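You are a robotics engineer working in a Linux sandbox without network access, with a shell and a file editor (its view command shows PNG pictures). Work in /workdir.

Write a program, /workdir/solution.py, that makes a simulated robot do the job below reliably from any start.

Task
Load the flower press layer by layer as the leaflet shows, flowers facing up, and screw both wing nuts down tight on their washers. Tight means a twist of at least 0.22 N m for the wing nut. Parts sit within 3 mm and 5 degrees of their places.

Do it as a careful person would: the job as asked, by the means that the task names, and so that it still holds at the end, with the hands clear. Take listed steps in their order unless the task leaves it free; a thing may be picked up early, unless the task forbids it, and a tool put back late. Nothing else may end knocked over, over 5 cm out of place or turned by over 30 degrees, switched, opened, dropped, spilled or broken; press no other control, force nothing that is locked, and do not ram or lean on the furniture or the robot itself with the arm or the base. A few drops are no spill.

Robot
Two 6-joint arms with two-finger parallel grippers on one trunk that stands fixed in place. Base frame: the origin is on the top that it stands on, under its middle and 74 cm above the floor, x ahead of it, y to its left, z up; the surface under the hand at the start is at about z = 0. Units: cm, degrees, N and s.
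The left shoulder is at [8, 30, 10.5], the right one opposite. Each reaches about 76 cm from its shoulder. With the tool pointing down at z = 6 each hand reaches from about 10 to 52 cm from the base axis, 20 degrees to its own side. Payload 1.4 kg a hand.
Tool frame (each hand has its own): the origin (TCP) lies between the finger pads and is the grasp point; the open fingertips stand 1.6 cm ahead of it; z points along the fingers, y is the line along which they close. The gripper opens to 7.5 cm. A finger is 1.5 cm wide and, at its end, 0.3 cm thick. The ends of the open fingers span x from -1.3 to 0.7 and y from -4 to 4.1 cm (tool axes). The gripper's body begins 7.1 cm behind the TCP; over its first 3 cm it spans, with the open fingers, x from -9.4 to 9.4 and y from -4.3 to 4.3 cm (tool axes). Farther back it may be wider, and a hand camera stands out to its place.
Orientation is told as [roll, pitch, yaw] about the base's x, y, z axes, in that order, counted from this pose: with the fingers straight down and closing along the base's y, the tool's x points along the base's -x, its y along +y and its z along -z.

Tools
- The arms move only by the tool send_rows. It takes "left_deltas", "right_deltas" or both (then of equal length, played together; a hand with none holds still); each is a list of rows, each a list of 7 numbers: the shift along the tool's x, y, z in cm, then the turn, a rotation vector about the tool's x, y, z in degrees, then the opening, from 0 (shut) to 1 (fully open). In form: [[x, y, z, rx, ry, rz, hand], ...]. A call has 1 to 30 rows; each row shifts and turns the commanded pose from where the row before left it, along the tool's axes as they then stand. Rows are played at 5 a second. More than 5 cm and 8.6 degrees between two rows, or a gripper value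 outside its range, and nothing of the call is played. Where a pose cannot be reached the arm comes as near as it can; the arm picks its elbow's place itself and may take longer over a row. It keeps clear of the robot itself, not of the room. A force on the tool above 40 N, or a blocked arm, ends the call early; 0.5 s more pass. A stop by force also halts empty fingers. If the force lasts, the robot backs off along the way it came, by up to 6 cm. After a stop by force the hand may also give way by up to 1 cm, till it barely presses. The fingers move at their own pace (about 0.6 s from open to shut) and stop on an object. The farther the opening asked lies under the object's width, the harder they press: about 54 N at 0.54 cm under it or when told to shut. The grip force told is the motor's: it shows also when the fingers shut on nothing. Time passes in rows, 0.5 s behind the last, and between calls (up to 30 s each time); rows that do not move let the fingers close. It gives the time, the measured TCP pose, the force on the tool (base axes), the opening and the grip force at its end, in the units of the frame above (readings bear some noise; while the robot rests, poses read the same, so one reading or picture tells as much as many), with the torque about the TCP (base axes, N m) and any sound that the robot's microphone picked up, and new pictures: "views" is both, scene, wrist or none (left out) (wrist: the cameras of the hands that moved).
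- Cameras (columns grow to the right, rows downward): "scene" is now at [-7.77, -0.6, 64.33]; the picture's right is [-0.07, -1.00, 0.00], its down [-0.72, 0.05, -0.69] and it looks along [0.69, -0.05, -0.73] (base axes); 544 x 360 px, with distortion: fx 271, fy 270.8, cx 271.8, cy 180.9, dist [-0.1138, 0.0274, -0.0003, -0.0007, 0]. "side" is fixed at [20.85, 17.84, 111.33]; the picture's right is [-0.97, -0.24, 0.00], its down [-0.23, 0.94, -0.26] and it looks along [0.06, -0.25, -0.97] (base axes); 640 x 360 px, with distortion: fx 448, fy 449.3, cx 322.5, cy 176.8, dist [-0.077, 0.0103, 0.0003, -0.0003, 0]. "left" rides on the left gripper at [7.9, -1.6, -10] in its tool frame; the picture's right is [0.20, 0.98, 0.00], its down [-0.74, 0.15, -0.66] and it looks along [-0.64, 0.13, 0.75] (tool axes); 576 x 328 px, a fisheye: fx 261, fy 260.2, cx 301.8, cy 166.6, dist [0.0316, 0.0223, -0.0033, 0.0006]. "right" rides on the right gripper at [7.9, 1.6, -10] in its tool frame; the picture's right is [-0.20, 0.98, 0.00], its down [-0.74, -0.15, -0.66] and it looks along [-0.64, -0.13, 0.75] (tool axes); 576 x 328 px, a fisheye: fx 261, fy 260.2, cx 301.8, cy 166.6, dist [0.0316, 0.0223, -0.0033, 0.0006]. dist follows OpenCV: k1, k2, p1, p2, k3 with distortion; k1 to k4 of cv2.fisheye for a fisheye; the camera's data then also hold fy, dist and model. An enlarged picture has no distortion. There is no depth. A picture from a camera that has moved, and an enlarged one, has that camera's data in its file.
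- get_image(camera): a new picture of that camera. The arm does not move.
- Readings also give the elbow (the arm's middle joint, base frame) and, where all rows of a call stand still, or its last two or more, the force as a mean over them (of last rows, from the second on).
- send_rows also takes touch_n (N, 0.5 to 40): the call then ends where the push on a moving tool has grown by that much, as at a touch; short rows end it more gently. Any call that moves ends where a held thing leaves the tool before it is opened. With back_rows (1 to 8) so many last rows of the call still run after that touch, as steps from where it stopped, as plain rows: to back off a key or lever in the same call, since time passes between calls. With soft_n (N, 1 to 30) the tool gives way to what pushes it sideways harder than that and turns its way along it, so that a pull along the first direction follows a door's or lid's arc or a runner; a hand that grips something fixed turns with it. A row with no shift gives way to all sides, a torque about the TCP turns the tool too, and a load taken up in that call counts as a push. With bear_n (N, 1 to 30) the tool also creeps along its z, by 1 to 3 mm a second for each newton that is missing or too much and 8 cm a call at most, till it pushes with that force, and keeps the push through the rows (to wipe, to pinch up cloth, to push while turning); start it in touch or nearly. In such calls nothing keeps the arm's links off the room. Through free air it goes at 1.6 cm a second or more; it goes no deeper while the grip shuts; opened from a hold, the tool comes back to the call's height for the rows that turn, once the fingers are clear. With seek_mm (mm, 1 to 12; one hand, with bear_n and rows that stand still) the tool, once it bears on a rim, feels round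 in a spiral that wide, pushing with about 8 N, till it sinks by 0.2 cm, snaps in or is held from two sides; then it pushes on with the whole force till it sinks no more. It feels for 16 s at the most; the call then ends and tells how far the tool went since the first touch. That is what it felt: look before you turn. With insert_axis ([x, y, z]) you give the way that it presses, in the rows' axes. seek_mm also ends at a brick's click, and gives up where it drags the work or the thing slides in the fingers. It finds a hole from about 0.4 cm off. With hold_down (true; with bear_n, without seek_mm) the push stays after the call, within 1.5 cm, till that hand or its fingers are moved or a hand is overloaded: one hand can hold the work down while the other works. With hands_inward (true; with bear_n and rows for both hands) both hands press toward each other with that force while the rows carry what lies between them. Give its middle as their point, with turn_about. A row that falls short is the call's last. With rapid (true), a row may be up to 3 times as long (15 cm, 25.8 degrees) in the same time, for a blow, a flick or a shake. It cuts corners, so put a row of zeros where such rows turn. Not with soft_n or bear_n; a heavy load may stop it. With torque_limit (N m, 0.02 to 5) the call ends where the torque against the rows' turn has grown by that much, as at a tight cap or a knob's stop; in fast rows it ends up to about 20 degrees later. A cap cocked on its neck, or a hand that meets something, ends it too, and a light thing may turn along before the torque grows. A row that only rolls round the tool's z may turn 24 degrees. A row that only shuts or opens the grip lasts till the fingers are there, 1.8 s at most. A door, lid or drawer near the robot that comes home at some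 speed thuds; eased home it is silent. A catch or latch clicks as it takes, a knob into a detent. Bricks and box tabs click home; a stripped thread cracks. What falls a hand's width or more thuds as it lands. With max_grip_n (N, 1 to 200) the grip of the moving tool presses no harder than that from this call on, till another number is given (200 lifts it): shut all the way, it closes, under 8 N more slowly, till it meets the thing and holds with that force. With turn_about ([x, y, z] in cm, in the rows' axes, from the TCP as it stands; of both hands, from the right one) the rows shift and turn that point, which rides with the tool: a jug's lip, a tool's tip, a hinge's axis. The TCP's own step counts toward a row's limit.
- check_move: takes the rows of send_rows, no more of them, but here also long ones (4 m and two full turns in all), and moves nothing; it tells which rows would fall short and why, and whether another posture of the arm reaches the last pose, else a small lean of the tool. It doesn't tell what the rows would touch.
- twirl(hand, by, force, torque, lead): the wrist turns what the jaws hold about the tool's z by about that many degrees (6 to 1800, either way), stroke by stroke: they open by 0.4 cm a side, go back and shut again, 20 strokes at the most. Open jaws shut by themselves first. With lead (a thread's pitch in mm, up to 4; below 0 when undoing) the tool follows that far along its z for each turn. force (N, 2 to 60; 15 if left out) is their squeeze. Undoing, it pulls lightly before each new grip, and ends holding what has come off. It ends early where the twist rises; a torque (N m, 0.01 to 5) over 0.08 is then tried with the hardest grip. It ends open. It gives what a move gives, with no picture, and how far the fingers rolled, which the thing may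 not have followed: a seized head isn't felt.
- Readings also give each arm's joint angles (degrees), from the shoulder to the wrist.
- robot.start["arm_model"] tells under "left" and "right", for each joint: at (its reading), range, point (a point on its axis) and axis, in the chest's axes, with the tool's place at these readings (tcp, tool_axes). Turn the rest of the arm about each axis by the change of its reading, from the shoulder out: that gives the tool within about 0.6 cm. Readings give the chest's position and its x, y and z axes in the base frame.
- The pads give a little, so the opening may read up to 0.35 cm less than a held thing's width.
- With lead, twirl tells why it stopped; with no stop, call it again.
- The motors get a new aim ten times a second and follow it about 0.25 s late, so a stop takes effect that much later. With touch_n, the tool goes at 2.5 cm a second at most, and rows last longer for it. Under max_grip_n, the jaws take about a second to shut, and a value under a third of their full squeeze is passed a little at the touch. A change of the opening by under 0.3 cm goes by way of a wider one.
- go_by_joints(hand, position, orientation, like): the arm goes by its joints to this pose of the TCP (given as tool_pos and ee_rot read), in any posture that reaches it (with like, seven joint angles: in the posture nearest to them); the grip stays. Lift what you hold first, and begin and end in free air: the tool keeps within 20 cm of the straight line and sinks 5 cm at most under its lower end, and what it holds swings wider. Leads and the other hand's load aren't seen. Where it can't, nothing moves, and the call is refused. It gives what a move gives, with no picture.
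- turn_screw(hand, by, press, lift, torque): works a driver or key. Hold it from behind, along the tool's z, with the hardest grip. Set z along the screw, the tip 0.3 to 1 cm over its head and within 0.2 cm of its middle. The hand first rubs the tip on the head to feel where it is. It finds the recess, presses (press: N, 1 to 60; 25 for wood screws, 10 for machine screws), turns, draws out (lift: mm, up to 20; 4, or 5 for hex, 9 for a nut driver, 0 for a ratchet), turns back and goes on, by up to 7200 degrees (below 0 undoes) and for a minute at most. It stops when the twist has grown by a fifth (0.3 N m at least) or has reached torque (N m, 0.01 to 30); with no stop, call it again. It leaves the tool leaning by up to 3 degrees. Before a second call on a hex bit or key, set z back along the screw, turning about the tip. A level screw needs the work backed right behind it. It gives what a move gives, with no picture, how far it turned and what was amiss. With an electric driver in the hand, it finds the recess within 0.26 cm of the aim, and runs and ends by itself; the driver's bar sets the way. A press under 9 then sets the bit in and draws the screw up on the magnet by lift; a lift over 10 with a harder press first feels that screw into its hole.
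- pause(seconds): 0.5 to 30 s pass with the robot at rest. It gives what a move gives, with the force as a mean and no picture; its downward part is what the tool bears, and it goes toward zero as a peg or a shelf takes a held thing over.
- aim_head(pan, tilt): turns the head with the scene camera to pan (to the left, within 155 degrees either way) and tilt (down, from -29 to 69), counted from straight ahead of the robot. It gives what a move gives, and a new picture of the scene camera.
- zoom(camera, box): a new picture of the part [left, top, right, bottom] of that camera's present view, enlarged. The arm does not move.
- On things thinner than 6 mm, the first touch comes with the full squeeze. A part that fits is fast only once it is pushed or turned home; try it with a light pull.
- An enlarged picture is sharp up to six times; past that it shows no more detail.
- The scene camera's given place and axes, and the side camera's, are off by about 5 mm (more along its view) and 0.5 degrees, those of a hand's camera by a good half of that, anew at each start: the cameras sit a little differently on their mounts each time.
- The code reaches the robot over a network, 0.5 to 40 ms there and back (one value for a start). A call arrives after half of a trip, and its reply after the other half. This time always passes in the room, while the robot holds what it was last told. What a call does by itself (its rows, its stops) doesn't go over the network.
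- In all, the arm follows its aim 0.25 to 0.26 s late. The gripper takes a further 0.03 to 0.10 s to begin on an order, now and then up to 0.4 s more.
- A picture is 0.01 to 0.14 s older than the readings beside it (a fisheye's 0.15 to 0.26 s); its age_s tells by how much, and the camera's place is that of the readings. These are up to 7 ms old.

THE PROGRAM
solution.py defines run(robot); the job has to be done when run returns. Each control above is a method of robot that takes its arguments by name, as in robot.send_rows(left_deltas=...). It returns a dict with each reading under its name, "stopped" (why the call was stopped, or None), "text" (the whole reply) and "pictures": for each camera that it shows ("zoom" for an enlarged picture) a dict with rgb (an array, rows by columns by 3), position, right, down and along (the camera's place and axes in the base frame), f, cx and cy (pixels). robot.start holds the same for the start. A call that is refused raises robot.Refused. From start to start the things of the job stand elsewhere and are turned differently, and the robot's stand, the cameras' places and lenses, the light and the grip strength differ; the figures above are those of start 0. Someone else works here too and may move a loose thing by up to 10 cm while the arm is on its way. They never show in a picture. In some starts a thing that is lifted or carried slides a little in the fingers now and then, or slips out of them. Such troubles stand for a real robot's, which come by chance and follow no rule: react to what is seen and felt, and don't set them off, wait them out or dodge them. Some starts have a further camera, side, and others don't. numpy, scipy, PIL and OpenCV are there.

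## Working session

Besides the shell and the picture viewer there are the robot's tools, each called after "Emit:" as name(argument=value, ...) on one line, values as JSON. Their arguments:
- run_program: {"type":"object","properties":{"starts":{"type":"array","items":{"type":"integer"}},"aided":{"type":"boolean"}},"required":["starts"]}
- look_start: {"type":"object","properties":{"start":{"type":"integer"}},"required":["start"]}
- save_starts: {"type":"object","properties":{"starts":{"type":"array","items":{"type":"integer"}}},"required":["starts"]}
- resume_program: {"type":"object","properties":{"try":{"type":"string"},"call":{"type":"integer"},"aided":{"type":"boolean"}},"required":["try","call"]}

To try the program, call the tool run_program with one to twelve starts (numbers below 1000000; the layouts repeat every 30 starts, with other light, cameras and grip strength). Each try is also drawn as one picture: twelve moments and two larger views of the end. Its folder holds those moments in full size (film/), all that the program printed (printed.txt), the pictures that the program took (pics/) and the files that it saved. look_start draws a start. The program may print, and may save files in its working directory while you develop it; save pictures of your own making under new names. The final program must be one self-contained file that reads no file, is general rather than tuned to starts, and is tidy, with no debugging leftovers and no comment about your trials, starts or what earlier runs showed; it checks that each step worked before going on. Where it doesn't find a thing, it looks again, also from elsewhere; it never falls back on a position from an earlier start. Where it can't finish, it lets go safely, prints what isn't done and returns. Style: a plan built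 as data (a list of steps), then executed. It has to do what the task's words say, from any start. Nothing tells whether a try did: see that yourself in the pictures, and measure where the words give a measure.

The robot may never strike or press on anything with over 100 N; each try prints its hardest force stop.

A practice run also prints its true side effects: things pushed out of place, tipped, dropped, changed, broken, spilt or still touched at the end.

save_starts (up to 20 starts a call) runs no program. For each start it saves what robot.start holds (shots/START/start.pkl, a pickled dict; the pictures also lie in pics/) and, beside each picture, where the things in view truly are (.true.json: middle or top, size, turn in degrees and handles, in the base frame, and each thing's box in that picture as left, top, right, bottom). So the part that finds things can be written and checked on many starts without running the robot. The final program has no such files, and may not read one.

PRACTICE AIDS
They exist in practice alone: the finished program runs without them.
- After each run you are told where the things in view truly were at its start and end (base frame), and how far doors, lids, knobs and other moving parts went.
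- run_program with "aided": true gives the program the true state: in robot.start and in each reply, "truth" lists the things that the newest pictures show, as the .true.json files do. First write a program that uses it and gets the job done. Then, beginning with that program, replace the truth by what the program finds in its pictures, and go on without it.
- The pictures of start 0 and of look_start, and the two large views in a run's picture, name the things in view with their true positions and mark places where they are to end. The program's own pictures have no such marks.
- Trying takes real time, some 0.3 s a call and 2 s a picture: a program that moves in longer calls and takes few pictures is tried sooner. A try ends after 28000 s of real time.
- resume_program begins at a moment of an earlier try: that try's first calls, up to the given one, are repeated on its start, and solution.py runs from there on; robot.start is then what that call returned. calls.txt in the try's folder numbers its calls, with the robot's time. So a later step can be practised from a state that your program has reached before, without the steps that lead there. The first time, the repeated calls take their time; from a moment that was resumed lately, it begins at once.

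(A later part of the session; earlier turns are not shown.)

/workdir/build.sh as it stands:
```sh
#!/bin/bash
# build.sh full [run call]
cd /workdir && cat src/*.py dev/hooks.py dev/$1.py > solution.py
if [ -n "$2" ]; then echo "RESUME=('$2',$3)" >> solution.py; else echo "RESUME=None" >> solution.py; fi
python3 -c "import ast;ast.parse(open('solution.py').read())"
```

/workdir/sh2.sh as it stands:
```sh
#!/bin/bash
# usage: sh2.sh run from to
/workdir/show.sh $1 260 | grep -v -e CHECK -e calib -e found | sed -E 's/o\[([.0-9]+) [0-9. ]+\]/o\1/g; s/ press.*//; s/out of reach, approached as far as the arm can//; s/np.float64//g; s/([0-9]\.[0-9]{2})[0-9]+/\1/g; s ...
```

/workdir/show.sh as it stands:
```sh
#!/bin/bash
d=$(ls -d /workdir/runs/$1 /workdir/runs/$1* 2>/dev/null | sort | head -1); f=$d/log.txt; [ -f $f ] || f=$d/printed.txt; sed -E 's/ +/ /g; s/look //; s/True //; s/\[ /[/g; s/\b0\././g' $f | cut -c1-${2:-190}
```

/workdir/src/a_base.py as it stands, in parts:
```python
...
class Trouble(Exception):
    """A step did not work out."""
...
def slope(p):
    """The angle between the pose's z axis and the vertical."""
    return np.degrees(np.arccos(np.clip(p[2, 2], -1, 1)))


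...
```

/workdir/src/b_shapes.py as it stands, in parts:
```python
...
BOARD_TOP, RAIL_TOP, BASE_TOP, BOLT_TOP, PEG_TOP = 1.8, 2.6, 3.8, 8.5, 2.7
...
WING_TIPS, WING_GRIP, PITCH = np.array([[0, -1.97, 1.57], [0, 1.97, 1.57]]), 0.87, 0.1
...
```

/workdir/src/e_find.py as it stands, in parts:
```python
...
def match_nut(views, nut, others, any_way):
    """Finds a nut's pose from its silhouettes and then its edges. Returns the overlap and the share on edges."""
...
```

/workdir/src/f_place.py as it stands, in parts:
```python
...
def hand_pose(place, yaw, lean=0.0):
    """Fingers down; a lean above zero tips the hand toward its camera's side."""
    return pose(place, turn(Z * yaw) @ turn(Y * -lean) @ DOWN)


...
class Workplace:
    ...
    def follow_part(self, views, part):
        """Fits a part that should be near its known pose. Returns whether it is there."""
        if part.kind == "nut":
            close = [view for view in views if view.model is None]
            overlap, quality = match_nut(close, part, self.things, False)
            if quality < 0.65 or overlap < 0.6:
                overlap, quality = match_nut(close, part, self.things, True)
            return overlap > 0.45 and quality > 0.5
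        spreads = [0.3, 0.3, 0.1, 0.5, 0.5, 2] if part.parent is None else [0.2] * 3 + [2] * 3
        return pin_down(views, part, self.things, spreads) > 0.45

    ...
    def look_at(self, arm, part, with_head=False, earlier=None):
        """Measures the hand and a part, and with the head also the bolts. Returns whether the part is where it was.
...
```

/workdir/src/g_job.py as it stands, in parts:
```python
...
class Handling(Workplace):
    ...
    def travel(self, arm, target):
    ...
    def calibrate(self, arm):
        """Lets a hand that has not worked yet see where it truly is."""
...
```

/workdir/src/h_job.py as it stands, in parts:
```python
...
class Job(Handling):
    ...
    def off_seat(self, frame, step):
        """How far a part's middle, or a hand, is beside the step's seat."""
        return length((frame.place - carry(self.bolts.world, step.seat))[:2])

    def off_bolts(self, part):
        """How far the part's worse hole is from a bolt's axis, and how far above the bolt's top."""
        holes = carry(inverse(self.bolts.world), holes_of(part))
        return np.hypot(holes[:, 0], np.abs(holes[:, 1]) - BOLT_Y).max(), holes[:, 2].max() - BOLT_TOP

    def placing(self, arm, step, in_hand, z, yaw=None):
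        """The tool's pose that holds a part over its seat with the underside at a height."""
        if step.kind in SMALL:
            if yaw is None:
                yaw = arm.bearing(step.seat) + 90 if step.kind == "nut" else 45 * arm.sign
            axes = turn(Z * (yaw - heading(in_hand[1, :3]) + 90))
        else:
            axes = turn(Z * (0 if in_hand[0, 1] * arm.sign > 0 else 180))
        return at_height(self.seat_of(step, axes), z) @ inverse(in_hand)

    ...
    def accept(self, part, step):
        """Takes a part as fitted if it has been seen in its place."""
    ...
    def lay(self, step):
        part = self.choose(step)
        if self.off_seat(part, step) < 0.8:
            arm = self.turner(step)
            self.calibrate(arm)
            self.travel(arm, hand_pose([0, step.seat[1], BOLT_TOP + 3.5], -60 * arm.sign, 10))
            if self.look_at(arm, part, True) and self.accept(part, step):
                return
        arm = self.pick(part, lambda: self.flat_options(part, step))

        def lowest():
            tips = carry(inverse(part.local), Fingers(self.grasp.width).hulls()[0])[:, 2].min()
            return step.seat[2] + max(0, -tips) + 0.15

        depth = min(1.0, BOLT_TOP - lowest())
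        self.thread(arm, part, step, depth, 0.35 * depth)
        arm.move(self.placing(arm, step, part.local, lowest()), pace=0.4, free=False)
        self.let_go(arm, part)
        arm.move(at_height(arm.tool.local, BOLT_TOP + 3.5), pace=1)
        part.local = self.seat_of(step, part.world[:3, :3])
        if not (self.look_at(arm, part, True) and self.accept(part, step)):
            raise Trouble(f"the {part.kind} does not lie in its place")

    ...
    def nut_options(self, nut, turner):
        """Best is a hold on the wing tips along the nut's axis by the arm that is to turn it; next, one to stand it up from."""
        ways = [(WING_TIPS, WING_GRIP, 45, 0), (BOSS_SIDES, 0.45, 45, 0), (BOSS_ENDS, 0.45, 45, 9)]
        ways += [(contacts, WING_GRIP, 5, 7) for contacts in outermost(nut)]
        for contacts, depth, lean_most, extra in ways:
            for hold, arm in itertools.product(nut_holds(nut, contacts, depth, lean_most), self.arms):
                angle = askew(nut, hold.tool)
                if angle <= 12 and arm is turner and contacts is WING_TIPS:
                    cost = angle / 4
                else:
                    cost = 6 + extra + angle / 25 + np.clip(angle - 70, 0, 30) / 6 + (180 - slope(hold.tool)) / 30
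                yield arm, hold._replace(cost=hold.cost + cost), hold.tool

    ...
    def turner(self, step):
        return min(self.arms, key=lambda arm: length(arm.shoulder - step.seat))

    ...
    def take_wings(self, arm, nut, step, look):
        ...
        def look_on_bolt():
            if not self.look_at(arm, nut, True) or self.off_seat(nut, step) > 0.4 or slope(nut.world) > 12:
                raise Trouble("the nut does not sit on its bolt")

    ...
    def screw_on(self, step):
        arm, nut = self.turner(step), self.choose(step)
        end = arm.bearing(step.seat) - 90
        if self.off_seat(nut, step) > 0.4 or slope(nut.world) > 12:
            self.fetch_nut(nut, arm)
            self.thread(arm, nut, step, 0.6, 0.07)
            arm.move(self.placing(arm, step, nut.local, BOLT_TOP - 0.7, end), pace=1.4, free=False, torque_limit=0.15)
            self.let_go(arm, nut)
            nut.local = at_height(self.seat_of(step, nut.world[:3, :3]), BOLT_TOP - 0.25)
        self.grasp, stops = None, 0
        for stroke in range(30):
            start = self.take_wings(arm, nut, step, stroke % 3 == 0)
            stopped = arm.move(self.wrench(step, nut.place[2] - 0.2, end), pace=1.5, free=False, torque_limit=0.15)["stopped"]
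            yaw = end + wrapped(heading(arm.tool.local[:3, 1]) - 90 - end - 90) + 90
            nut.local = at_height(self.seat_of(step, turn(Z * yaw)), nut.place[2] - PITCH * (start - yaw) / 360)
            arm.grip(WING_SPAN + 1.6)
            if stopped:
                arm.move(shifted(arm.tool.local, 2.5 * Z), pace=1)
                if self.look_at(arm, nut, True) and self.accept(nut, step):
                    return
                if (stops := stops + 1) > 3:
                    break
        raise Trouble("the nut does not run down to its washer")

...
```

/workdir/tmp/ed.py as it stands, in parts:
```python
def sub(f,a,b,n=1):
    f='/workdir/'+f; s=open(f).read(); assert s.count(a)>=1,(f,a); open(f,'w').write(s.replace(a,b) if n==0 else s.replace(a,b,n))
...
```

```bash
cd /workdir; cat src/c_vision.py; ./sh2.sh 026_start15 337 420
```

```text
# ---------------------------------------------------------------- pictures and model fitting

def camera_pose(picture):
    axes = np.array([picture["right"], picture["down"], picture["along"]], float).T
    return pose(picture["position"], squared(axes))


class View:
    """A picture, the frame of its camera, and a mask of what the robot hides in it."""

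    def __init__(self, picture, frame):
        self.frame = frame
        self.image = picture["rgb"].astype(np.float32)
        self.size = np.array(self.image.shape[1::-1])
        self.focal = np.array([picture["f"], picture.get("fy", picture["f"])])
        self.centre = np.array([picture["cx"], picture["cy"]])
        self.model, self.dist = picture.get("model"), picture.get("dist")
        self.mask = np.zeros(self.image.shape[:2], np.uint8)
        self.maps = {}
        self.board_colour = np.array([190.0, 168.0, 138.0])

    def project(self, points):
        """Pixels of points that are given in the camera's axes."""
        k, side = self.dist, points[..., :2]
        if self.model == "fisheye":
            radius = length(side) + 1e-9
            angle = np.minimum(np.arctan2(radius, points[..., 2]), 1.7)
            a = angle * angle
            flat = side * (angle * (1 + a * (k[0] + a * (k[1] + a * (k[2] + a * k[3])))) / radius)[..., None]
        else:
            flat = side / np.maximum(points[..., 2:], 0.1)
            if k is not None:
                x, y = flat[..., 0], flat[..., 1]
                a = np.minimum(x * x + y * y, 4)
                gain = 1 + a * (k[0] + a * (k[1] + a * k[4]))
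                flat = np.stack([x * gain + 2 * k[2] * x * y + k[3] * (a + 2 * x * x),
                                 y * gain + 2 * k[3] * x * y + k[2] * (a + 2 * y * y)], -1)
        return flat * self.focal + self.centre

    def pixels(self, points, frame=None):
        to_camera = inverse(self.frame.world)
        return self.project(carry(to_camera if frame is None else to_camera @ frame.world, points))

    def sample(self, pixels, image=None):
        image = self.image if image is None else image
        where = np.clip(pixels, -1, 4000).reshape(len(pixels), -1, 2).astype(np.float32)
        values = cv2.remap(image, where, None, cv2.INTER_LINEAR, borderMode=cv2.BORDER_REPLICATE)
        return values.reshape(*pixels.shape[:-1], -1)

    def tones(self, colours):
        """Logarithms of green, of red over green and of blue over green, all against the board's."""
        red, green, blue = np.moveaxis(np.log((colours + 3) / (self.board_colour + 3)), -1, 0)
        return np.stack([green, red - green, blue - green], -1)

    def shows(self, pixels):
        inside = np.all((pixels > 3) & (pixels < self.size - 4), -1)
        at = np.clip(pixels, 0, self.size - 1).astype(int)
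        return inside & (self.mask[at[..., 1], at[..., 0]] == 0)

    def hide(self, points, frame=None, margin=2):
        """Masks the convex hull of the points."""
        hull = cv2.convexHull(np.clip(self.pixels(points, frame), -9000, 9000).astype(np.int32))
        cv2.fillConvexPoly(self.mask, hull, 1)
        cv2.polylines(self.mask, [hull], True, 1, 2 * margin)

    def edge_maps(self, blur):
        """Capped edge strength across each of eight directions."""
        if blur not in self.maps:
            smooth = cv2.GaussianBlur(self.image, (0, 0), 1.0)
            gx, gy = cv2.Sobel(smooth, -1, 1, 0) / 8, cv2.Sobel(smooth, -1, 0, 1) / 8
            xx, xy, yy = (gx * gx).sum(2), (gx * gy).sum(2), (gy * gy).sum(2)
            maps = []
            for a in np.arange(8) * np.pi / 8:
                c, s = np.float32(np.cos(a)), np.float32(np.sin(a))
                across = np.sqrt(np.abs(c * c * xx + 2 * c * s * xy + s * s * yy))
                along = np.sqrt(np.abs(s * s * xx - 2 * c * s * xy + c * c * yy))
                strength = np.clip((across - along) / 12, 0, 1)
                strength[self.mask > 0] = 0.1
                maps.append(cv2.GaussianBlur(strength, (0, 0), blur))
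            self.maps[blur] = np.array(maps)
        return self.maps[blur]


class Trace:
    """The stretches of a thing's outline that a view should show."""

    def __init__(self, view, thing, others):
        self.view, self.thing = view, thing
        eye = view.frame.place
        points, steps = thing.shape.outline(carry(inverse(thing.world), eye))
        at = view.pixels(points, thing)
        seen = view.shows(at)
        for other in others:
            if seen.any():
                into = inverse(other.world)
                seen[seen] = ~other.shape.hides(carry(into @ thing.world, points[seen]), carry(into, eye))
        self.points, self.at = points[seen], at[seen]
        self.lengthwise = np.abs(unit(steps[seen])[:, 1]) > 0.9
        along = (view.pixels(self.points + 0.05 * steps[seen], thing) - self.at) * 20
        self.weight = np.minimum(length(along) / 3, 1)
        self.along = unit(along)
        self.normal = self.along[:, ::-1] * [-1, 1]

    def snap(self, reach):
        """Finds, across the outline, the clearest edge within so many pixels."""
        offsets = np.arange(-reach - 3, reach + 3.01, 0.5)
        lines = (self.at[:, None, None] + offsets[:, None, None] * self.normal[:, None, None]
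                 + np.array([-1.0, 0, 1.0])[:, None] * self.along[:, None, None])
        profile = self.view.sample(lines).mean(2)
        strength = length(ndimage.gaussian_filter1d(profile, 1.6, axis=1, order=1)) * 2
        peak = np.zeros(strength.shape, bool)
        peak[:, 1:-1] = (strength[:, 1:-1] >= strength[:, :-2]) & (strength[:, 1:-1] > strength[:, 2:])
        worth = peak * np.sqrt(strength) * np.exp(-0.5 * (offsets / reach) ** 2) * (np.abs(offsets) <= reach)
        best, row = np.clip(worth.argmax(1), 1, len(offsets) - 2), np.arange(len(self.at))
        before, top, after = (strength[row, best + i] for i in (-1, 0, 1))
        offset = offsets[best] + 0.5 * np.clip(0.5 * (before - after) / (before - 2 * top + after - 1e-9), -1, 1)
        self.edge = self.at + offset[:, None] * self.normal
        self.trust = self.weight * np.clip(top / 3 - 1, 0, 1) * (np.abs(offset) <= reach) * self.view.shows(self.edge)

    def misses(self):
        return ((self.view.pixels(self.points, self.thing) - self.edge) * self.normal).sum(1)


def traces_of(views, things, others):
    traces = [Trace(view, thing, others) for view in views for thing in things]
    return [trace for trace in traces if len(trace.points) > 2]


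def search(views, things, frame, steps, others=(), blur=1.5):
    """Moves the frame by that one of the steps which lays the outlines best on edges."""
    traces, start = traces_of(views, things, others), frame.local
    scores = np.zeros(len(steps))
    for trace in traces:
        stride = max(1, len(trace.points) * len(steps) // 400000, int(0.7 / trace.weight.mean()))
        trace.points, trace.weight = trace.points[::stride], trace.weight[::stride] * stride
        trace.bin = np.round(np.arctan2(*trace.normal[::stride].T[::-1]) / (np.pi / 8)).astype(int) % 8
    candidates = [nudged(start, step) for step in steps]
    placed = {}
    for used in {t.thing for t in traces} | {t.view.frame for t in traces}:
        worlds = []
        for frame.local in candidates if depends(used, frame) else [start]:
            worlds.append(used.world)
        placed[used] = np.array(worlds)
    for trace in traces:
        into = np.linalg.inv(placed[trace.view.frame]) @ placed[trace.thing]
        at = trace.view.project(trace.points @ into[:, :3, :3].transpose(0, 2, 1) + into[:, None, :3, 3])
        at = np.clip(np.rint(at), 0, trace.view.size - 1).astype(int)
        scores += trace.view.edge_maps(blur)[trace.bin, at[..., 1], at[..., 0]] @ trace.weight
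    frame.local = candidates[int(scores.argmax())] if traces else start
    return scores.max() / (sum(trace.weight.sum() for trace in traces) + 1e-9)


def depends(frame, ancestor):
    return frame is not None and (frame is ancestor or depends(frame.parent, ancestor))


def fit(views, things, free, others=(), reaches=(6, 4, 3, 2, 2), expected=None):
    """Adjusts the free frames, {frame: spreads}, until the outlines lie on edges.

    Returns each thing's agreement with the views.
    """
    expected = {frame: frame.local for frame in free} | (expected or {})
    spread = np.concatenate([np.asarray(s, float) for s in free.values()]) + 1e-4
    traces = []
    for reach in reaches:
        traces = traces_of(views, things, others)
        if not traces:
            break
        for trace in traces:
            trace.snap(reach)
        misses = [trace.misses() for trace in traces]
        columns = []
        for frame in free:
            start = frame.local
            moved = [depends(t.thing, frame) != depends(t.view.frame, frame) for t in traces]
            for axis in np.eye(6):
                frame.local = nudged(start, 1e-3 * axis)
                columns.append(np.concatenate([(t.misses() - miss) * 1e3 if moves else 0 * miss
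                                               for t, miss, moves in zip(traces, misses, moved)]))
            frame.local = start
        jacobian, miss = np.array(columns).T, np.concatenate(misses)
        trust = np.concatenate([trace.trust for trace in traces])
        off = np.concatenate([step_to(frame.local, expected[frame]) for frame in free])
        step = np.zeros(len(off))
        for scale in reach * np.array([0.6, 0.45, 0.3, 0.25, 0.25]):
            weight = trust / (1 + ((miss + jacobian @ step) / scale) ** 2) / (1 + scale ** 2)
            normal = jacobian.T @ (jacobian * weight[:, None]) + np.diag(spread ** -2)
            step = -np.linalg.solve(normal, jacobian.T @ (weight * miss) + off / spread ** 2)
        for frame, part in zip(free, step.reshape(-1, 6)):
            frame.local = nudged(frame.local, part)
    return {thing: agreement([trace for trace in traces if trace.thing is thing]) for thing in things}


def agreement(traces):
    """The share of an outline that lies on edges, lengthwise or crosswise if that is less, and how much of it shows."""
    if not traces:
        return 0.0, 0.0
    met, shown, lengthwise = joined([(t.trust * (np.abs(t.misses()) < 1.2), t.weight, t.lengthwise) for t in traces])
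    shares = [met[group].sum() / shown[group].sum() for group in (lengthwise, ~lengthwise) if shown[group].sum() > 12]
    return min(shares, default=0.0), shown.sum()
[337] STEP screw_on nut clock 496.2 560.4
[340] grasp l [-22.47 9.03 2.26] lean 0 j[69. -19. 144. 55. 90. -78.] w 3.94 gap 5.74 askew 1.06 t 6
[345] l nut o.72 o.72 m[.77 .89] tool [-. .55 -.1 .3 -.65 .02] part [-22.42 9.08 .] tilt .08 bolt err [-.02 -.02 -.02]
[349] l nut o.67 o.67 m[.85 .93] tool [.01 .06 -.01 -.02 -.18 .1] part [-22.43 9.08 .01] tilt .47 bolt err [-.03 -.02 -.02]
[350] mv l [-22.42 9.08 2.22] -146 F [1.2 . .9] T -.03 gap 5.68
[351] grip (0, 30) 3.86 25.5
[357] l nut o.96 m[.86 .59] m[.88 .59] o.89 tool [-. -.07 .02 .06 .06 -.04] part [.1 7.49 9.95] tilt .44 bolt [.2 1.45] err [-. -. .02]
[361] l nut o.96 m[.85 .57] m[.86 .57] o.89 tool [.04 -.02 -.04 .01 -.07 -.01] part [-.03 7.36 8.95] tilt .26 bolt [.04 .45] err [-.02 -.03 .02]
[362] mv l [. 7.35 10.37] 65 F [3.6 -.8 2.5] T -.06 gap 3.86
[365] l nut o.93 m[.84 .58] m[.85 .58] o.75 tool [-.03 -.07 .05 -.19 .21 -.1] part [-.04 7.33 8.31] tilt .33 bolt [.03 -.19] err [-.04 -.08 -.02]
[367] mv l [-.14 7.5 10.42] -114 F [3.5 -2.4 3.5] T .11 gap 3.86
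[368] grip ((5.43),) 5.48 .0
[373] l nut False o.94 m[.83 .44] m[.82 .44] tool [.01 .02 -.01 -.1 .11 .06] part [-.01 7.32 8.25] tilt .0 bolt [. -.25] err [-.01 -.08 .03]
[373] PRINT screw_on nut: the nut does not sit on its bolt
[383] grasp l [.47 7.44 9.92] lean 0 j[18. 20. 86. 73. 90. 81.] w 3.94 gap 5.74 askew 3.5 t 172
[387] l nut o.98 m[.8 .89] tool [.06 -.04 -.58 .04 .23 .03] part [.02 7.4 7.63] tilt .23 bolt err [.02 -.01 -.59]
[392] l nut o.97 m[.87 .83] tool [.07 .02 -.09 .06 -.02 .05] part [.01 7.37 7.63] tilt .38 bolt err [.02 -.03 -.59]
[393] mv l [.05 7.36 10.12] 65 F [-.2 -.6 1.1] T -.02 gap 5.78
[394] mv l [.11 7.39 9.89] 65 F [.4 .1 1.6] T -.04 gap 5.78
[395] grip (0, 30) 3.86 25.7
[400] l nut o.86 m[.83 .61] m[.82 .63] o.72 tool [-.1 -.02 .43 .06 -.17 -.06] part [-.16 7.81 10.04] tilt 6.27 bolt [.52 1.54] err [-.07 -.01 .01]
[408] l nut o.91 m[.73 .59] m[.73 .59] o.73 tool [.02 .02 . .2 .1 .1] part [-.1 7.48 9.12] tilt 2.98 bolt [.21 .62] err [-.02 -.07 -.]
[416] l nut o.85 m[.65 .55] m[.65 .55] o.71 tool [-.02 .06 .03 -.04 -.14 .06] part [-.19 7.35 9.14] tilt 2.91 bolt [.22 .64] err [-.11 -.11 .12]
```

```bash
cd /workdir/tmp; cat ed.py; cp -r ../src ../src_bak3; cat > e1.py <<'EOF'
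from ed import *
sub('f_place.py','''            if quality < 0.65 or overlap < 0.6:
                overlap, quality = match_nut(close, part, self.things, True)
            return overlap > 0.45 and quality > 0.5
''','''            if overlap < 0.78 and (quality < 0.65 or overlap < 0.6):
                overlap, quality = match_nut(close, part, self.things, True)
            return overlap > 0.7 or overlap > 0.45 and quality > 0.5
''')
sub('h_job.py','''    def placing(self''','''    def on_bolt(self, nut):
        return self.off_bolts(nut)[0] < 0.4 and slope(nut.world) < 12

    def look_again(self, part, step):
        """Looks from close by at a part that seems to be at its seat already. Returns whether it was seen."""
        if self.off_seat(part, step) > 1.2:
            return False
        arm = self.turner(step)
        self.calibrate(arm)
        self.travel(arm, hand_pose([0, step.seat[1], BOLT_TOP + 4.5], -60 * arm.sign, 10))
        return self.look_at(arm, part, True)

    def placing(self''')
sub('h_job.py','''        if self.off_seat(part, step) < 0.8:
            arm = self.turner(step)
            self.calibrate(arm)
            self.travel(arm, hand_pose([0, step.seat[1], BOLT_TOP + 3.5], -60 * arm.sign, 10))
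            if self.look_at(arm, part, True) and self.accept(part, step):
                return
''','''        if self.look_again(part, step) and self.accept(part, step):
            return
''')
sub('h_job.py','''        ways = [(WING_TIPS, WING_GRIP, 45, 0)''','''        if self.on_bolt(nut):
            raise Trouble("the nut is on a bolt and must not be lifted")
        ways = [(WING_TIPS, WING_GRIP, 45, 0)''')
sub('h_job.py','''            if not self.look_at(arm, nut, True) or self.off_seat(nut, step) > 0.4 or slope(nut.world) > 12:''','''            if not (self.look_at(arm, nut, True) and self.on_bolt(nut)):''')
sub('h_job.py','''        if self.off_seat(nut, step) > 0.4 or slope(nut.world) > 12:
            self.fetch_nut''','''        if not (self.look_again(nut, step) and self.on_bolt(nut)):
            self.fetch_nut''')
EOF
python3 e1.py; cd ..; ./build.sh full 023_start15 337
```

```text
def sub(f,a,b,n=1):
    f='/workdir/'+f; s=open(f).read(); assert s.count(a)>=1,(f,a); open(f,'w').write(s.replace(a,b) if n==0 else s.replace(a,b,n))
def cut(f,start,end,new):
    f='/workdir/'+f; s=open(f).read(); a=s.index(start); b=s.index(end,a) if end else len(s); open(f,'w').write(s[:a]+new+s[b:])Traceback (most recent call last):
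  File "/workdir/tmp/e1.py", line 2, in <module>
    sub('f_place.py','''            if quality < 0.65 or overlap < 0.6:
    ~~~^^^^^^^^^^^^^^^^^^^^^^^^^^^^^^^^^^^^^^^^^^^^^^^^^^^^^^^^^^^^^^^^
                    overlap, quality = match_nut(close, part, self.things, True)
                    ^^^^^^^^^^^^^^^^^^^^^^^^^^^^^^^^^^^^^^^^^^^^^^^^^^^^^^^^^^^^
    ...<3 lines>...
                return overlap > 0.7 or overlap > 0.45 and quality > 0.5
                ^^^^^^^^^^^^^^^^^^^^^^^^^^^^^^^^^^^^^^^^^^^^^^^^^^^^^^^^
    ''')
    ^^^^
  File "/workdir/tmp/ed.py", line 2, in sub
    f='/workdir/'+f; s=open(f).read(); assert s.count(a)>=1,(f,a); open(f,'w').write(s.replace(a,b) if n==0 else s.replace(a,b,n))
                       ~~~~^^^
FileNotFoundError: [Errno 2] No such file or directory: '/workdir/f_place.py'
```

Emit:
resume_program(try="023_start15", call=337, aided=true)

```text
start 15: the program ran to its end; ended at 1260 s after 412 calls; force stops 0; side effects: press nut0 is still touched; picture: runs/027_start15/film.png
truly, at the start (base frame, cm): press card middle [30.7, 32.5, 2.8], turned -90.0 degrees; yellow flower sheet middle [38.9, -18.5, 2.8], turned -90.0 degrees; white blotter middle [38.9, 32.5, 2.8], turned -90.0 degrees; press card middle [22.5, -18.5, 2.8], turned -90.0 degrees; blue flower sheet middle [22.5, 32.5, 2.8], turned -90.0 degrees; white blotter middle [47.1, 32.5, 2.8], turned -90.0 degrees; press plate middle [30.7, -18.5, 3.2], turned -90.0 degrees; press washer middle [26.5, 10.0, 2.9], turned -90.0 degrees; press washer middle [26.5, 4.0, 2.9], turned -90.0 degrees; wing nut middle [15.1, 16.1, 1.1], turned 123.0 degrees; wing nut middle [13.3, 2.5, 1.1], turned -146.0 degrees; flower press leaflet middle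 [62.8, 36.6, 13.3], turned -90.0 degrees; press base middle [37.5, 7.0, 5.1], turned -90.0 degrees; drawing board middle [34.5, 7.0, 1.5], turned -90.0 degrees; washing basket middle [62.7, -39.0, 3.0], turned -90.0 degrees; blue painting shirt middle [63.3, -40.1, 3.8], its own corners (two of the hem, then the upper outer ends) [[61.0, -43.1, 0.5], [62.0, -37.3, 0.5], [60.1, -30.6, 0.5], [67.6, -45.1, 0.5]], the middle of its top edge [63.7, -36.6, 6.4], 17% lying open
truly, at the end (base frame, cm): press card middle [42.0, 40.6, 5.5], turned -13.0 degrees; yellow flower sheet middle [42.0, 40.6, 5.9], turned -13.0 degrees; white blotter middle [42.0, 40.6, 6.3], turned -13.0 degrees; press card middle [42.1, 40.7, 6.6], turned -13.0 degrees; blue flower sheet middle [42.1, 40.6, 7.0], turned -13.0 degrees; white blotter middle [42.1, 40.7, 7.4], turned -13.0 degrees; press plate middle [42.2, 40.8, 8.2], turned -13.0 degrees; press washer middle [35.2, 42.5, 9.4], turned -12.0 degrees; press washer middle [49.4, 39.3, 8.4], turned -11.0 degrees; wing nut middle [35.3, 42.7, 11.1], turned -93.0 degrees; wing nut middle [13.3, 2.5, 1.1], turned -146.0 degrees; press base middle [42.1, 40.7, 6.6], turned -13.0 degrees; flower press leaflet middle [62.8, 36.6, 13.3], turned -90.0 degrees; washing basket middle [62.7, -39.0, 3.0], turned -90.0 degrees; blue painting shirt middle [63.3, -40.1, 3.8], its own corners (two of the hem, then the upper outer ends) [[61.0, -43.1, 0.5], [62.0, -37.3, 0.5], [60.1, -30.6, 0.5], [67.6, -45.1, 0.5]], the middle of its top edge [63.7, -36.6, 6.4], 17% lying open; yellow painting shirt middle [62.1, -8.9, 3.8], its own corners (two of the hem, then the upper outer ends) [[64.4, -5.9, 0.5], [63.4, -11.7, 0.5], [65.3, -18.4, 0.5], [57.8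, -3.9, 0.5]], the middle of its top edge [61.7, -12.4, 6.4], 18% lying open
screw_on nut: the nut does not sit on its bolt
screw_on nut: the nut does not sit on its bolt
screw_on nut: the nut cannot be made out in the hand
screw_on nut: the nut cannot be made out in the hand
screw_on nut: the nut is no longer held as it was
screw_on nut: the left arm did not get through
screw_on nut: the nut is no longer held as it was
Stopped: gave up after 7 tries. Not done: 4
```

```bash
cd /workdir/tmp; sed -i "s/sub('\([a-h]_\)/sub('src\/\1/" e1.py; python3 e1.py && cd .. && ./build.sh full 023_start15 337 && grep -c on_bolt solution.py
```

```text
8
```

Emit:
resume_program(try="023_start15", call=337, aided=true)

```text
start 15: the program ran to its end; ended at 1311 s after 336 calls; force stops 0; side effects: none; picture: runs/028_start15/film.png
truly, at the start (base frame, cm): press card middle [30.7, 32.5, 2.8], turned -90.0 degrees; yellow flower sheet middle [38.9, -18.5, 2.8], turned -90.0 degrees; white blotter middle [38.9, 32.5, 2.8], turned -90.0 degrees; press card middle [22.5, -18.5, 2.8], turned -90.0 degrees; blue flower sheet middle [22.5, 32.5, 2.8], turned -90.0 degrees; white blotter middle [47.1, 32.5, 2.8], turned -90.0 degrees; press plate middle [30.7, -18.5, 3.2], turned -90.0 degrees; press washer middle [26.5, 10.0, 2.9], turned -90.0 degrees; press washer middle [26.5, 4.0, 2.9], turned -90.0 degrees; wing nut middle [15.1, 16.1, 1.1], turned 123.0 degrees; wing nut middle [13.3, 2.5, 1.1], turned -146.0 degrees; flower press leaflet middle [62.8, 36.6, 13.3], turned -90.0 degrees; press base middle [37.5, 7.0, 5.1], turned -90.0 degrees; drawing board middle [34.5, 7.0, 1.5], turned -90.0 degrees; washing basket middle [62.7, -39.0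, 3.0], turned -90.0 degrees; blue painting shirt middle [63.3, -40.1, 3.8], its own corners (two of the hem, then the upper outer ends) [[61.0, -43.1, 0.5], [62.0, -37.3, 0.5], [60.1, -30.6, 0.5], [67.6, -45.1, 0.5]], the middle of its top edge [63.7, -36.6, 6.4], 17% lying open
truly, at the end (base frame, cm): press card middle [37.5, 7.0, 4.0], turned -91.0 degrees; yellow flower sheet middle [37.6, 7.1, 4.4], turned -91.0 degrees; white blotter middle [37.5, 7.1, 4.8], turned -90.0 degrees; press card middle [37.5, 7.1, 5.2], turned -90.0 degrees; blue flower sheet middle [37.5, 7.2, 5.6], turned -91.0 degrees; white blotter middle [37.5, 7.2, 6.0], turned -90.0 degrees; press plate middle [37.4, 7.0, 6.8], turned -90.0 degrees; press washer middle [37.5, 14.3, 7.5], turned -90.0 degrees; press washer middle [37.4, -0.3, 7.5], turned -88.0 degrees; wing nut middle [37.6, 14.4, 8.7], turned -74.0 degrees; wing nut middle [37.5, -0.2, 8.7], turned -90.0 degrees; flower press leaflet middle [62.8, 36.6, 13.3], turned -90.0 degrees; washing basket middle [62.7, -39.0, 3.0], turned -90.0 degrees; blue painting shirt middle [63.3, -40.1, 3.8], its own corners (two of the hem, then the upper outer ends) [[61.0, -43.1, 0.5], [62.0, -37.3, 0.5], [60.1, -30.6, 0.5], [67.6, -45.1, 0.5]], the middle of its top edge [63.7, -36.6, 6.4], 17% lying open; yellow painting shirt middle [62.1, -8.9, 3.8], its own corners (two of the hem, then the upper outer ends) [[64.4, -5.9, 0.5], [63.4, -11.7, 0.5], [65.3, -18.4, 0.5], [57.8, -3.9, 0.5]], the middle of its top edge [61.7, -12.4, 6.4], 18% lying open; washing basket middle [62.7, -10.0, 3.0], turned -90.0 degrees
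DONE 670 1039
```

```bash
cd /workdir; ls runs | tail -3; ./sh2.sh 028_start15 337 700 | cut -c1-170
```

```text
026_start15
027_start15
028_start15
[337] STEP screw_on nut clock 496.2 560.4
[340] grasp l [-22.47 9.03 2.26] lean 0 j[69. -19. 144. 55. 90. -78.] w 3.94 gap 5.74 askew 1.07 t 5
[345] l nut o.72 o.72 m[.78 .88] tool [-. .56 -.12 .19 -.66 .05] part [-22.42 9.08 .] tilt .06 bolt err [-.02 -.02 -.02]
[349] l nut o.66 o.66 m[.85 .94] tool [.01 .03 -. .03 -.13 .13] part [-22.43 9.08 .01] tilt .47 bolt err [-.03 -.01 -.02]
[350] mv l [-22.47 9.06 2.16] -147 F [1. -.5 1.3] T -.02 gap 5.68
[351] grip (0, 30) 3.86 25.9
[357] l nut o.95 m[.86 .61] o.89 tool [.02 -.07 .01 .07 .03 -.05] part [.04 7.48 9.99] tilt .59 bolt [.16 1.49] err [-.07 -.01 .07]
[363] l nut o.96 m[.84 .59] o.89 tool [-.03 . -.01 -. .04 .06] part [-.02 7.3 8.98] tilt .36 bolt [.02 .48] err [-.02 .01 .06]
[364] mv l [-.01 7.31 10.37] 65 F [4.2 -1.3 1.9] T .01 gap 3.86
[367] l nut o.9 m[.83 .72] o.84 tool [-.08 . .03 -.15 -.11 -.13] part [-.12 7.3 8.39] tilt .71 bolt [.11 -.11] err [-.13 -.1 .07]
[369] mv l [-.15 7.48 10.41] -114 F [2.2 -1.7 4.7] T .08 gap 3.86
[370] grip ((5.43),) 5.48 .2
[375] l nut o.96 m[.84 .67] o.82 tool [-.06 -.06 . .08 -.21 -.19] part [-.1 7.28 8.35] tilt .53 bolt [.09 -.15] err [-.11 -.12 .13]
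[376] grip (0, 200) 3.86 52.5
[378] mv l [-.19 7.43 10.56] -114 F [2.7 -2.5 2.1] T .08 gap 3.86
[379] grip (5.6,) 5.64 .1
[382] grip (0, 200) 3.86 52.8
[384] mv l [-.08 7.52 10.61] -114 F [2.1 -1.1 3.] T .09 gap 3.86
[385] grip (5.6,) 5.64 .1
[388] grip (0, 200) 3.86 52.7
[390] mv l [-.05 7.58 10.53] -114 F [1.9 -2.3 2.4] T .05 gap 3.86
[391] grip (5.6,) 5.64 .0
[396] l nut o.96 m[.84 .57] o.84 tool [.01 -.12 -. -.01 .12 -.09] part [-.03 7.3 8.12] tilt .29 bolt [.03 -.38] err [-.13 -.11 .]
[397] grip (0, 200) 3.86 53.0
[399] mv l [-.06 7.49 10.37] -114 F [2.9 -1.2 2.1] T .03 gap 3.86
[400] grip (5.6,) 5.64 .0
[403] grip (0, 200) 3.86 53.4
[405] mv l [-.01 7.55 10.27] -114 F [2. -1.5 .4] T .07 gap 3.86
[406] grip (5.6,) 5.64 .0
[409] grip (0, 200) 3.86 52.9
[411] mv l [-.02 7.55 10.38] -114 F [1.9 -2.3 2.1] T .06 gap 3.86
[412] grip (5.6,) 5.64 .1
[417] l nut o.94 m[.78 .57] o.83 tool [.06 -.1 -.04 .18 .07 -.11] part [.01 7.3 7.94] tilt .26 bolt [.03 -.56] err [-.09 -.1 .02]
[418] grip (0, 200) 3.86 52.8
[420] mv l [-.05 7.53 10.16] -114 F [2.8 -.5 2.3] T .09 gap 3.86
[421] grip (5.6,) 5.64 .0
[424] grip (0, 200) 3.86 52.9
[426] mv l [.06 7.6 10.06] -114 F [2.5 -1.2 .1] T .08 gap 3.86
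[427] grip (5.6,) 5.58 .1
[430] grip (0, 200) 3.86 53.0
[432] mv l [-.09 7.47 10.14] -114 F [2.8 -.8 2.2] T .09 gap 3.86
[433] grip (5.6,) 5.64 .0
[438] l nut o.93 m[.79 .55] o.83 tool [.04 -.08 -.04 .12 .18 -.1] part [.02 7.31 7.79] tilt .26 bolt [.04 -.71] err [-.08 -.1 -.04]
[442] l nut o.95 m[.79 .6] o.85 tool [.04 -.01 . .04 -.06 .09] part [.02 7.31 7.79] tilt .23 bolt [.04 -.71] err [-.08 -.09 -.03]
[443] grip (0, 200) 3.86 52.9
[445] mv l [-.18 7.46 10.22] -114 F [3. -1.2 4.9] T .09 gap 3.86
[446] grip (5.6,) 5.64 .0
[449] grip (0, 200) 3.86 53.1
[451] mv l [-.11 7.52 10.06] -114 F [2.8 -1.5 3.1] T .12 gap 3.86
[452] grip (5.6,) 5.64 .0
[455] grip (0, 200) 3.86 52.8
[456] STOPPED send_rows stopped in row 4 (left hand): the torque grew by the amount asked; the commanded pose is now the measured one
[456] mv l [-.08 7.26 9.91] 53 F [1.3 1.1 1.4] T -.22 gap 3.86
[457] grip (5.6,) 5.64 .1
[461] l nut o.9 m[.75 .63] m[.75 .63] o.82 tool [.04 -.05 .02 .04 .18 -.03] part [.04 7.34 7.65] tilt .98 bolt [.06 -.85] err [.03 -.08 -.07]
[461] STEP screw_on nut clock 849.4 565.6
[477] grasp l [-24.25 -4.51 2.26] lean 0 j[71. 15. 111. 54. 90. 15.] w 3.94 gap 5.74 askew .72 t 457
[482] l nut o.77 m[.75 .86] tool [-.16 .14 -.03 .6 .55 .23] part [-24.25 -4.57 .17] tilt .13 bolt err [-.05 -.08 .15]
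[486] l nut o.73 o.69 m[.82 .89] tool [-.27 .02 .29 -.32 .54 -.18] part [-24.52 -4.6 .47] tilt .58 bolt err [-.31 -.09 .44]
[488] mv l [-24.46 -4.66 2.82] -56 F [.4 -.5 1.2] T -.04 gap 5.64
[489] grip (0, 30) 3.86 25.9
[494] l nut o.75 m[.86 .91] o.79 tool [-.19 -.13 .07 .1 -.31 -.11] part [-.05 -7.46 9.95] tilt 1.35 bolt [.15 1.45] err [-.07 -.04 -.07]
[502] l nut o.83 m[.85 .89] o.8 tool [.03 .01 -.03 -.06 .06 .12] part [-.08 -7.17 8.76] tilt .46 bolt [.15 .26] err [-.07 -.07 .04]
[510] l nut o.82 m[.85 .86] o.8 tool [-.07 -.04 -.04 .01 .06 -.07] part [.18 -7.47 8.94] tilt .1 bolt [.27 .44] err [-.12 -.07 .02]
[517] l nut o.83 m[.84 .91] o.8 tool [.01 . .02 . .07 .02] part [-.02 -7.34 8.89] tilt .15 bolt [.04 .39] err [-.02 -.04 -.03]
[518] mv l [-.04 -7.32 10.56] 48 F [2.8 -4.3 4.2] T .04 gap 3.86
[521] l nut o.8 m[.83 .81] o.81 tool [.02 -.03 -.02 . .19 .01] part [-.02 -7.31 8.22] tilt .38 bolt [.01 -.28] err [-.01 -.1 -.1]
[523] mv l [-.15 -7.34 10.6] -133 F [3.4 -2.9 4.3] T .07 gap 3.86
[524] grip ((5.43),) 5.48 .0
[529] l nut o.79 m[.82 .86] o.8 tool [.03 -.01 -.08 .15 .15 -.03] part [-.03 -7.33 8.17] tilt .63 bolt [.03 -.33] err [.09 -.13 -.05]
[535] l nut o.79 m[.85 .86] o.78 tool [.11 .03 .06 -.07 -.05 .2] part [-.02 -7.33 8.16] tilt .55 bolt [.03 -.34] err [.09 -.13 -.06]
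[536] grip (0, 200) 3.86 53.1
[538] mv l [-.18 -7.34 10.56] -132 F [3.6 -2.6 3.4] T .07 gap 3.86
[539] grip (5.6,) 5.64 .1
[542] grip (0, 200) 3.86 53.3
[544] mv l [.01 -7.27 10.06] -132 F [4. -2.6 1.2] T .08 gap 3.86
[545] grip (5.6,) 5.64 .0
[548] grip (0, 200) 3.86 53.3
[550] mv l [-.01 -7.3 10.19] -132 F [2.3 -2. 1.4] T .06 gap 3.86
[551] grip (5.6,) 5.64 .0
[556] l nut o.77 m[.84 .84] o.78 tool [.02 -.05 -.09 .1 .18 .08] part [-.02 -7.32 8.] tilt .66 bolt [.03 -.5] err [.09 -.12 -.12]
[557] grip (0, 200) 3.86 53.4
[559] mv l [.01 -7.33 10.22] -132 F [1.9 -2. -.4] T .07 gap 3.86
[560] grip (5.6,) 5.64 .0
[563] grip (0, 200) 3.86 53.1
[565] mv l [-. -7.33 10.23] -132 F [2.5 -2.2 2.] T .08 gap 3.86
[566] grip (5.6,) 5.64 .0
[569] grip (0, 200) 3.86 52.8
[571] mv l [-.03 -7.33 10.07] -132 F [3.1 -2.8 1.7] T .07 gap 3.86
[572] grip (5.6,) 5.64 .1
[577] l nut o.77 m[.83 .89] o.79 tool [.02 -.02 -.06 .06 .13 .07] part [-.03 -7.33 7.87] tilt .6 bolt [.03 -.63] err [.08 -.13 -.05]
[578] grip (0, 200) 3.86 53.1
[580] mv l [.03 -7.32 10.11] -132 F [3.2 -4.1 1.4] T .09 gap 3.86
[581] grip (5.6,) 5.64 .1
[584] grip (0, 200) 3.86 52.8
[586] mv l [-.06 -7.29 10.11] -132 F [2.3 -1.7 2.2] T .1 gap 3.86
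[587] grip (5.6,) 5.64 .1
[590] grip (0, 200) 3.86 52.2
[592] mv l [-.13 -7.37 10.] -132 F [4. -3.3 2.6] T .07 gap 3.86
[593] grip (5.6,) 5.64 .0
[598] l nut o.8 m[.81 .82] o.77 tool [.04 -.03 -.09 .12 .08 .1] part [-.02 -7.32 7.7] tilt .53 bolt [.02 -.8] err [.09 -.12 -.12]
[599] grip (0, 200) 3.86 53.3
[601] mv l [-.06 -7.34 9.9] -132 F [4.2 -3. 2.] T .05 gap 3.86
[602] grip (5.6,) 5.64 .0
[605] grip (0, 200) 3.86 52.5
[607] mv l [.02 -7.32 9.86] -132 F [3.4 -2.5 1.4] T .17 gap 3.86
[608] grip (5.6,) 5.64 .0
[611] grip (0, 200) 3.86 53.2
[612] STOPPED send_rows stopped in row 4 (left hand): the torque grew by the amount asked; the commanded pose is now the measured one
[612] mv l [.04 -7.44 9.64] 42 F [3.2 -1.4 4.4] T -.17 gap 3.86
[613] grip (5.6,) 5.64 .0
[617] l nut o.82 m[.77 .75] o.74 tool [-.01 .03 -.06 .09 .03 -.1] part [-.02 -7.34 7.64] tilt .67 bolt [.05 -.86] err [-.01 -.04 -.08]
[617] STEP tighten nut clock 1224.1 879.0
[623] l nut o.95 m[.77 .62] m[.79 .64] o.82 tool [.11 -.12 -.06 .15 .26 .19] part [.05 7.33 7.53] tilt 1.22 bolt [.07 -.97] err [.06 .01 -.09]
[630] l nut o.9 m[.73 .46] m[.74 .46] o.8 tool [.05 .03 -. .07 .04 -.06] part [.01 7.29 7.62] tilt .3 bolt [.03 -.88] err [.01 -.01 -.]
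[631] grip (0, 200) 3.86 52.8
[632] mv l [.1 7.34 9.53] 50 F [-2.3 1.2 -3.1] T .22 gap 3.86
[633] mv l [.1 7.34 9.53] 44 F [-2.9 .9 -4.3] T .25 gap 3.86
[634] mv l [.11 7.31 9.55] 38 F [-2.8 1.8 -3.3] T .29 gap 3.86
[635] mv l [.1 7.3 9.55] 33 F [-1.7 1. -4.4] T .37 gap 3.86
[636] mv l [.11 7.28 9.56] 30 F [-3.9 1.5 -4.3] T .34 gap 3.86
[637] mv l [.06 7.28 9.65] 27 F [-2.8 -.1 -6.5] T .43 gap 3.86
[638] mv l [.04 7.26 9.64] 24 F [-3. .3 -4.1] T .41 gap 3.86
[639] mv l [.06 7.25 9.63] 21 F [-3. -.4 -4.2] T .42 gap 3.86
[640] mv l [.01 7.27 9.65] 18 F [-.8 -.8 -7.] T .53 gap 3.86
[641] mv l [.02 7.25 9.64] 15 F [-2.8 .7 -3.9] T .52 gap 3.86
[643] grip (5.6,) 5.64 .1
[644] STEP tighten nut clock 1263.7 879.0
[648] l nut o.8 m[.77 .84] o.75 tool [.09 .06 .02 .08 .25 .08] part [-.01 -7.29 7.55] tilt .58 bolt [.01 -.95] err [.1 -.1 -.18]
[653] l nut o.81 m[.82 .78] o.75 tool [-.05 -.05 -.01 -.05 -.12 .02] part [-.03 -7.33 7.63] tilt .56 bolt [.03 -.87] err [.08 -.13 -.09]
[654] grip (0, 200) 3.86 53.2
[655] mv l [.01 -7.4 9.91] 39 F [-5.1 2.1 -1.8] T .15 gap 3.86
[656] mv l [-.07 -7.46 9.89] 34 F [-4.6 2.1 -2.2] T .2 gap 3.86
[657] mv l [-.17 -7.43 9.9] 30 F [-1.8 1.8 -.4] T .19 gap 3.86
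[658] mv l [-.2 -7.43 9.92] 25 F [-5.4 3. -1.7] T .27 gap 3.86
[659] mv l [-.24 -7.42 9.97] 21 F [-3.3 .4 .5] T .32 gap 3.86
[660] mv l [-.27 -7.4 10.01] 17 F [-5.3 2.8 -.6] T .35 gap 3.86
[661] mv l [-.26 -7.37 9.98] 15 F [-3.9 1.7 -1.3] T .33 gap 3.86
[662] mv l [-.27 -7.35 9.99] 13 F [-2.7 -.1 2.5] T .39 gap 3.86
[663] mv l [-.28 -7.35 9.98] 10 F [-1.3 -.6 2.] T .42 gap 3.86
[664] mv l [-.28 -7.35 9.98] 7 F [-5.7 2. -1.6] T .44 gap 3.86
[665] mv l [-.27 -7.34 9.97] 5 F [-4.9 2.8 -1.7] T .45 gap 3.86
[666] mv l [-.27 -7.36 9.98] 2 F [-5.7 3.7 -.5] T .51 gap 3.86
[667] mv l [-.27 -7.34 9.98] -1 F [-4.5 2.5 -2.] T .51 gap 3.86
[669] grip (5.6,) 5.64 .1
[670] PRINT DONE 670 1039
```

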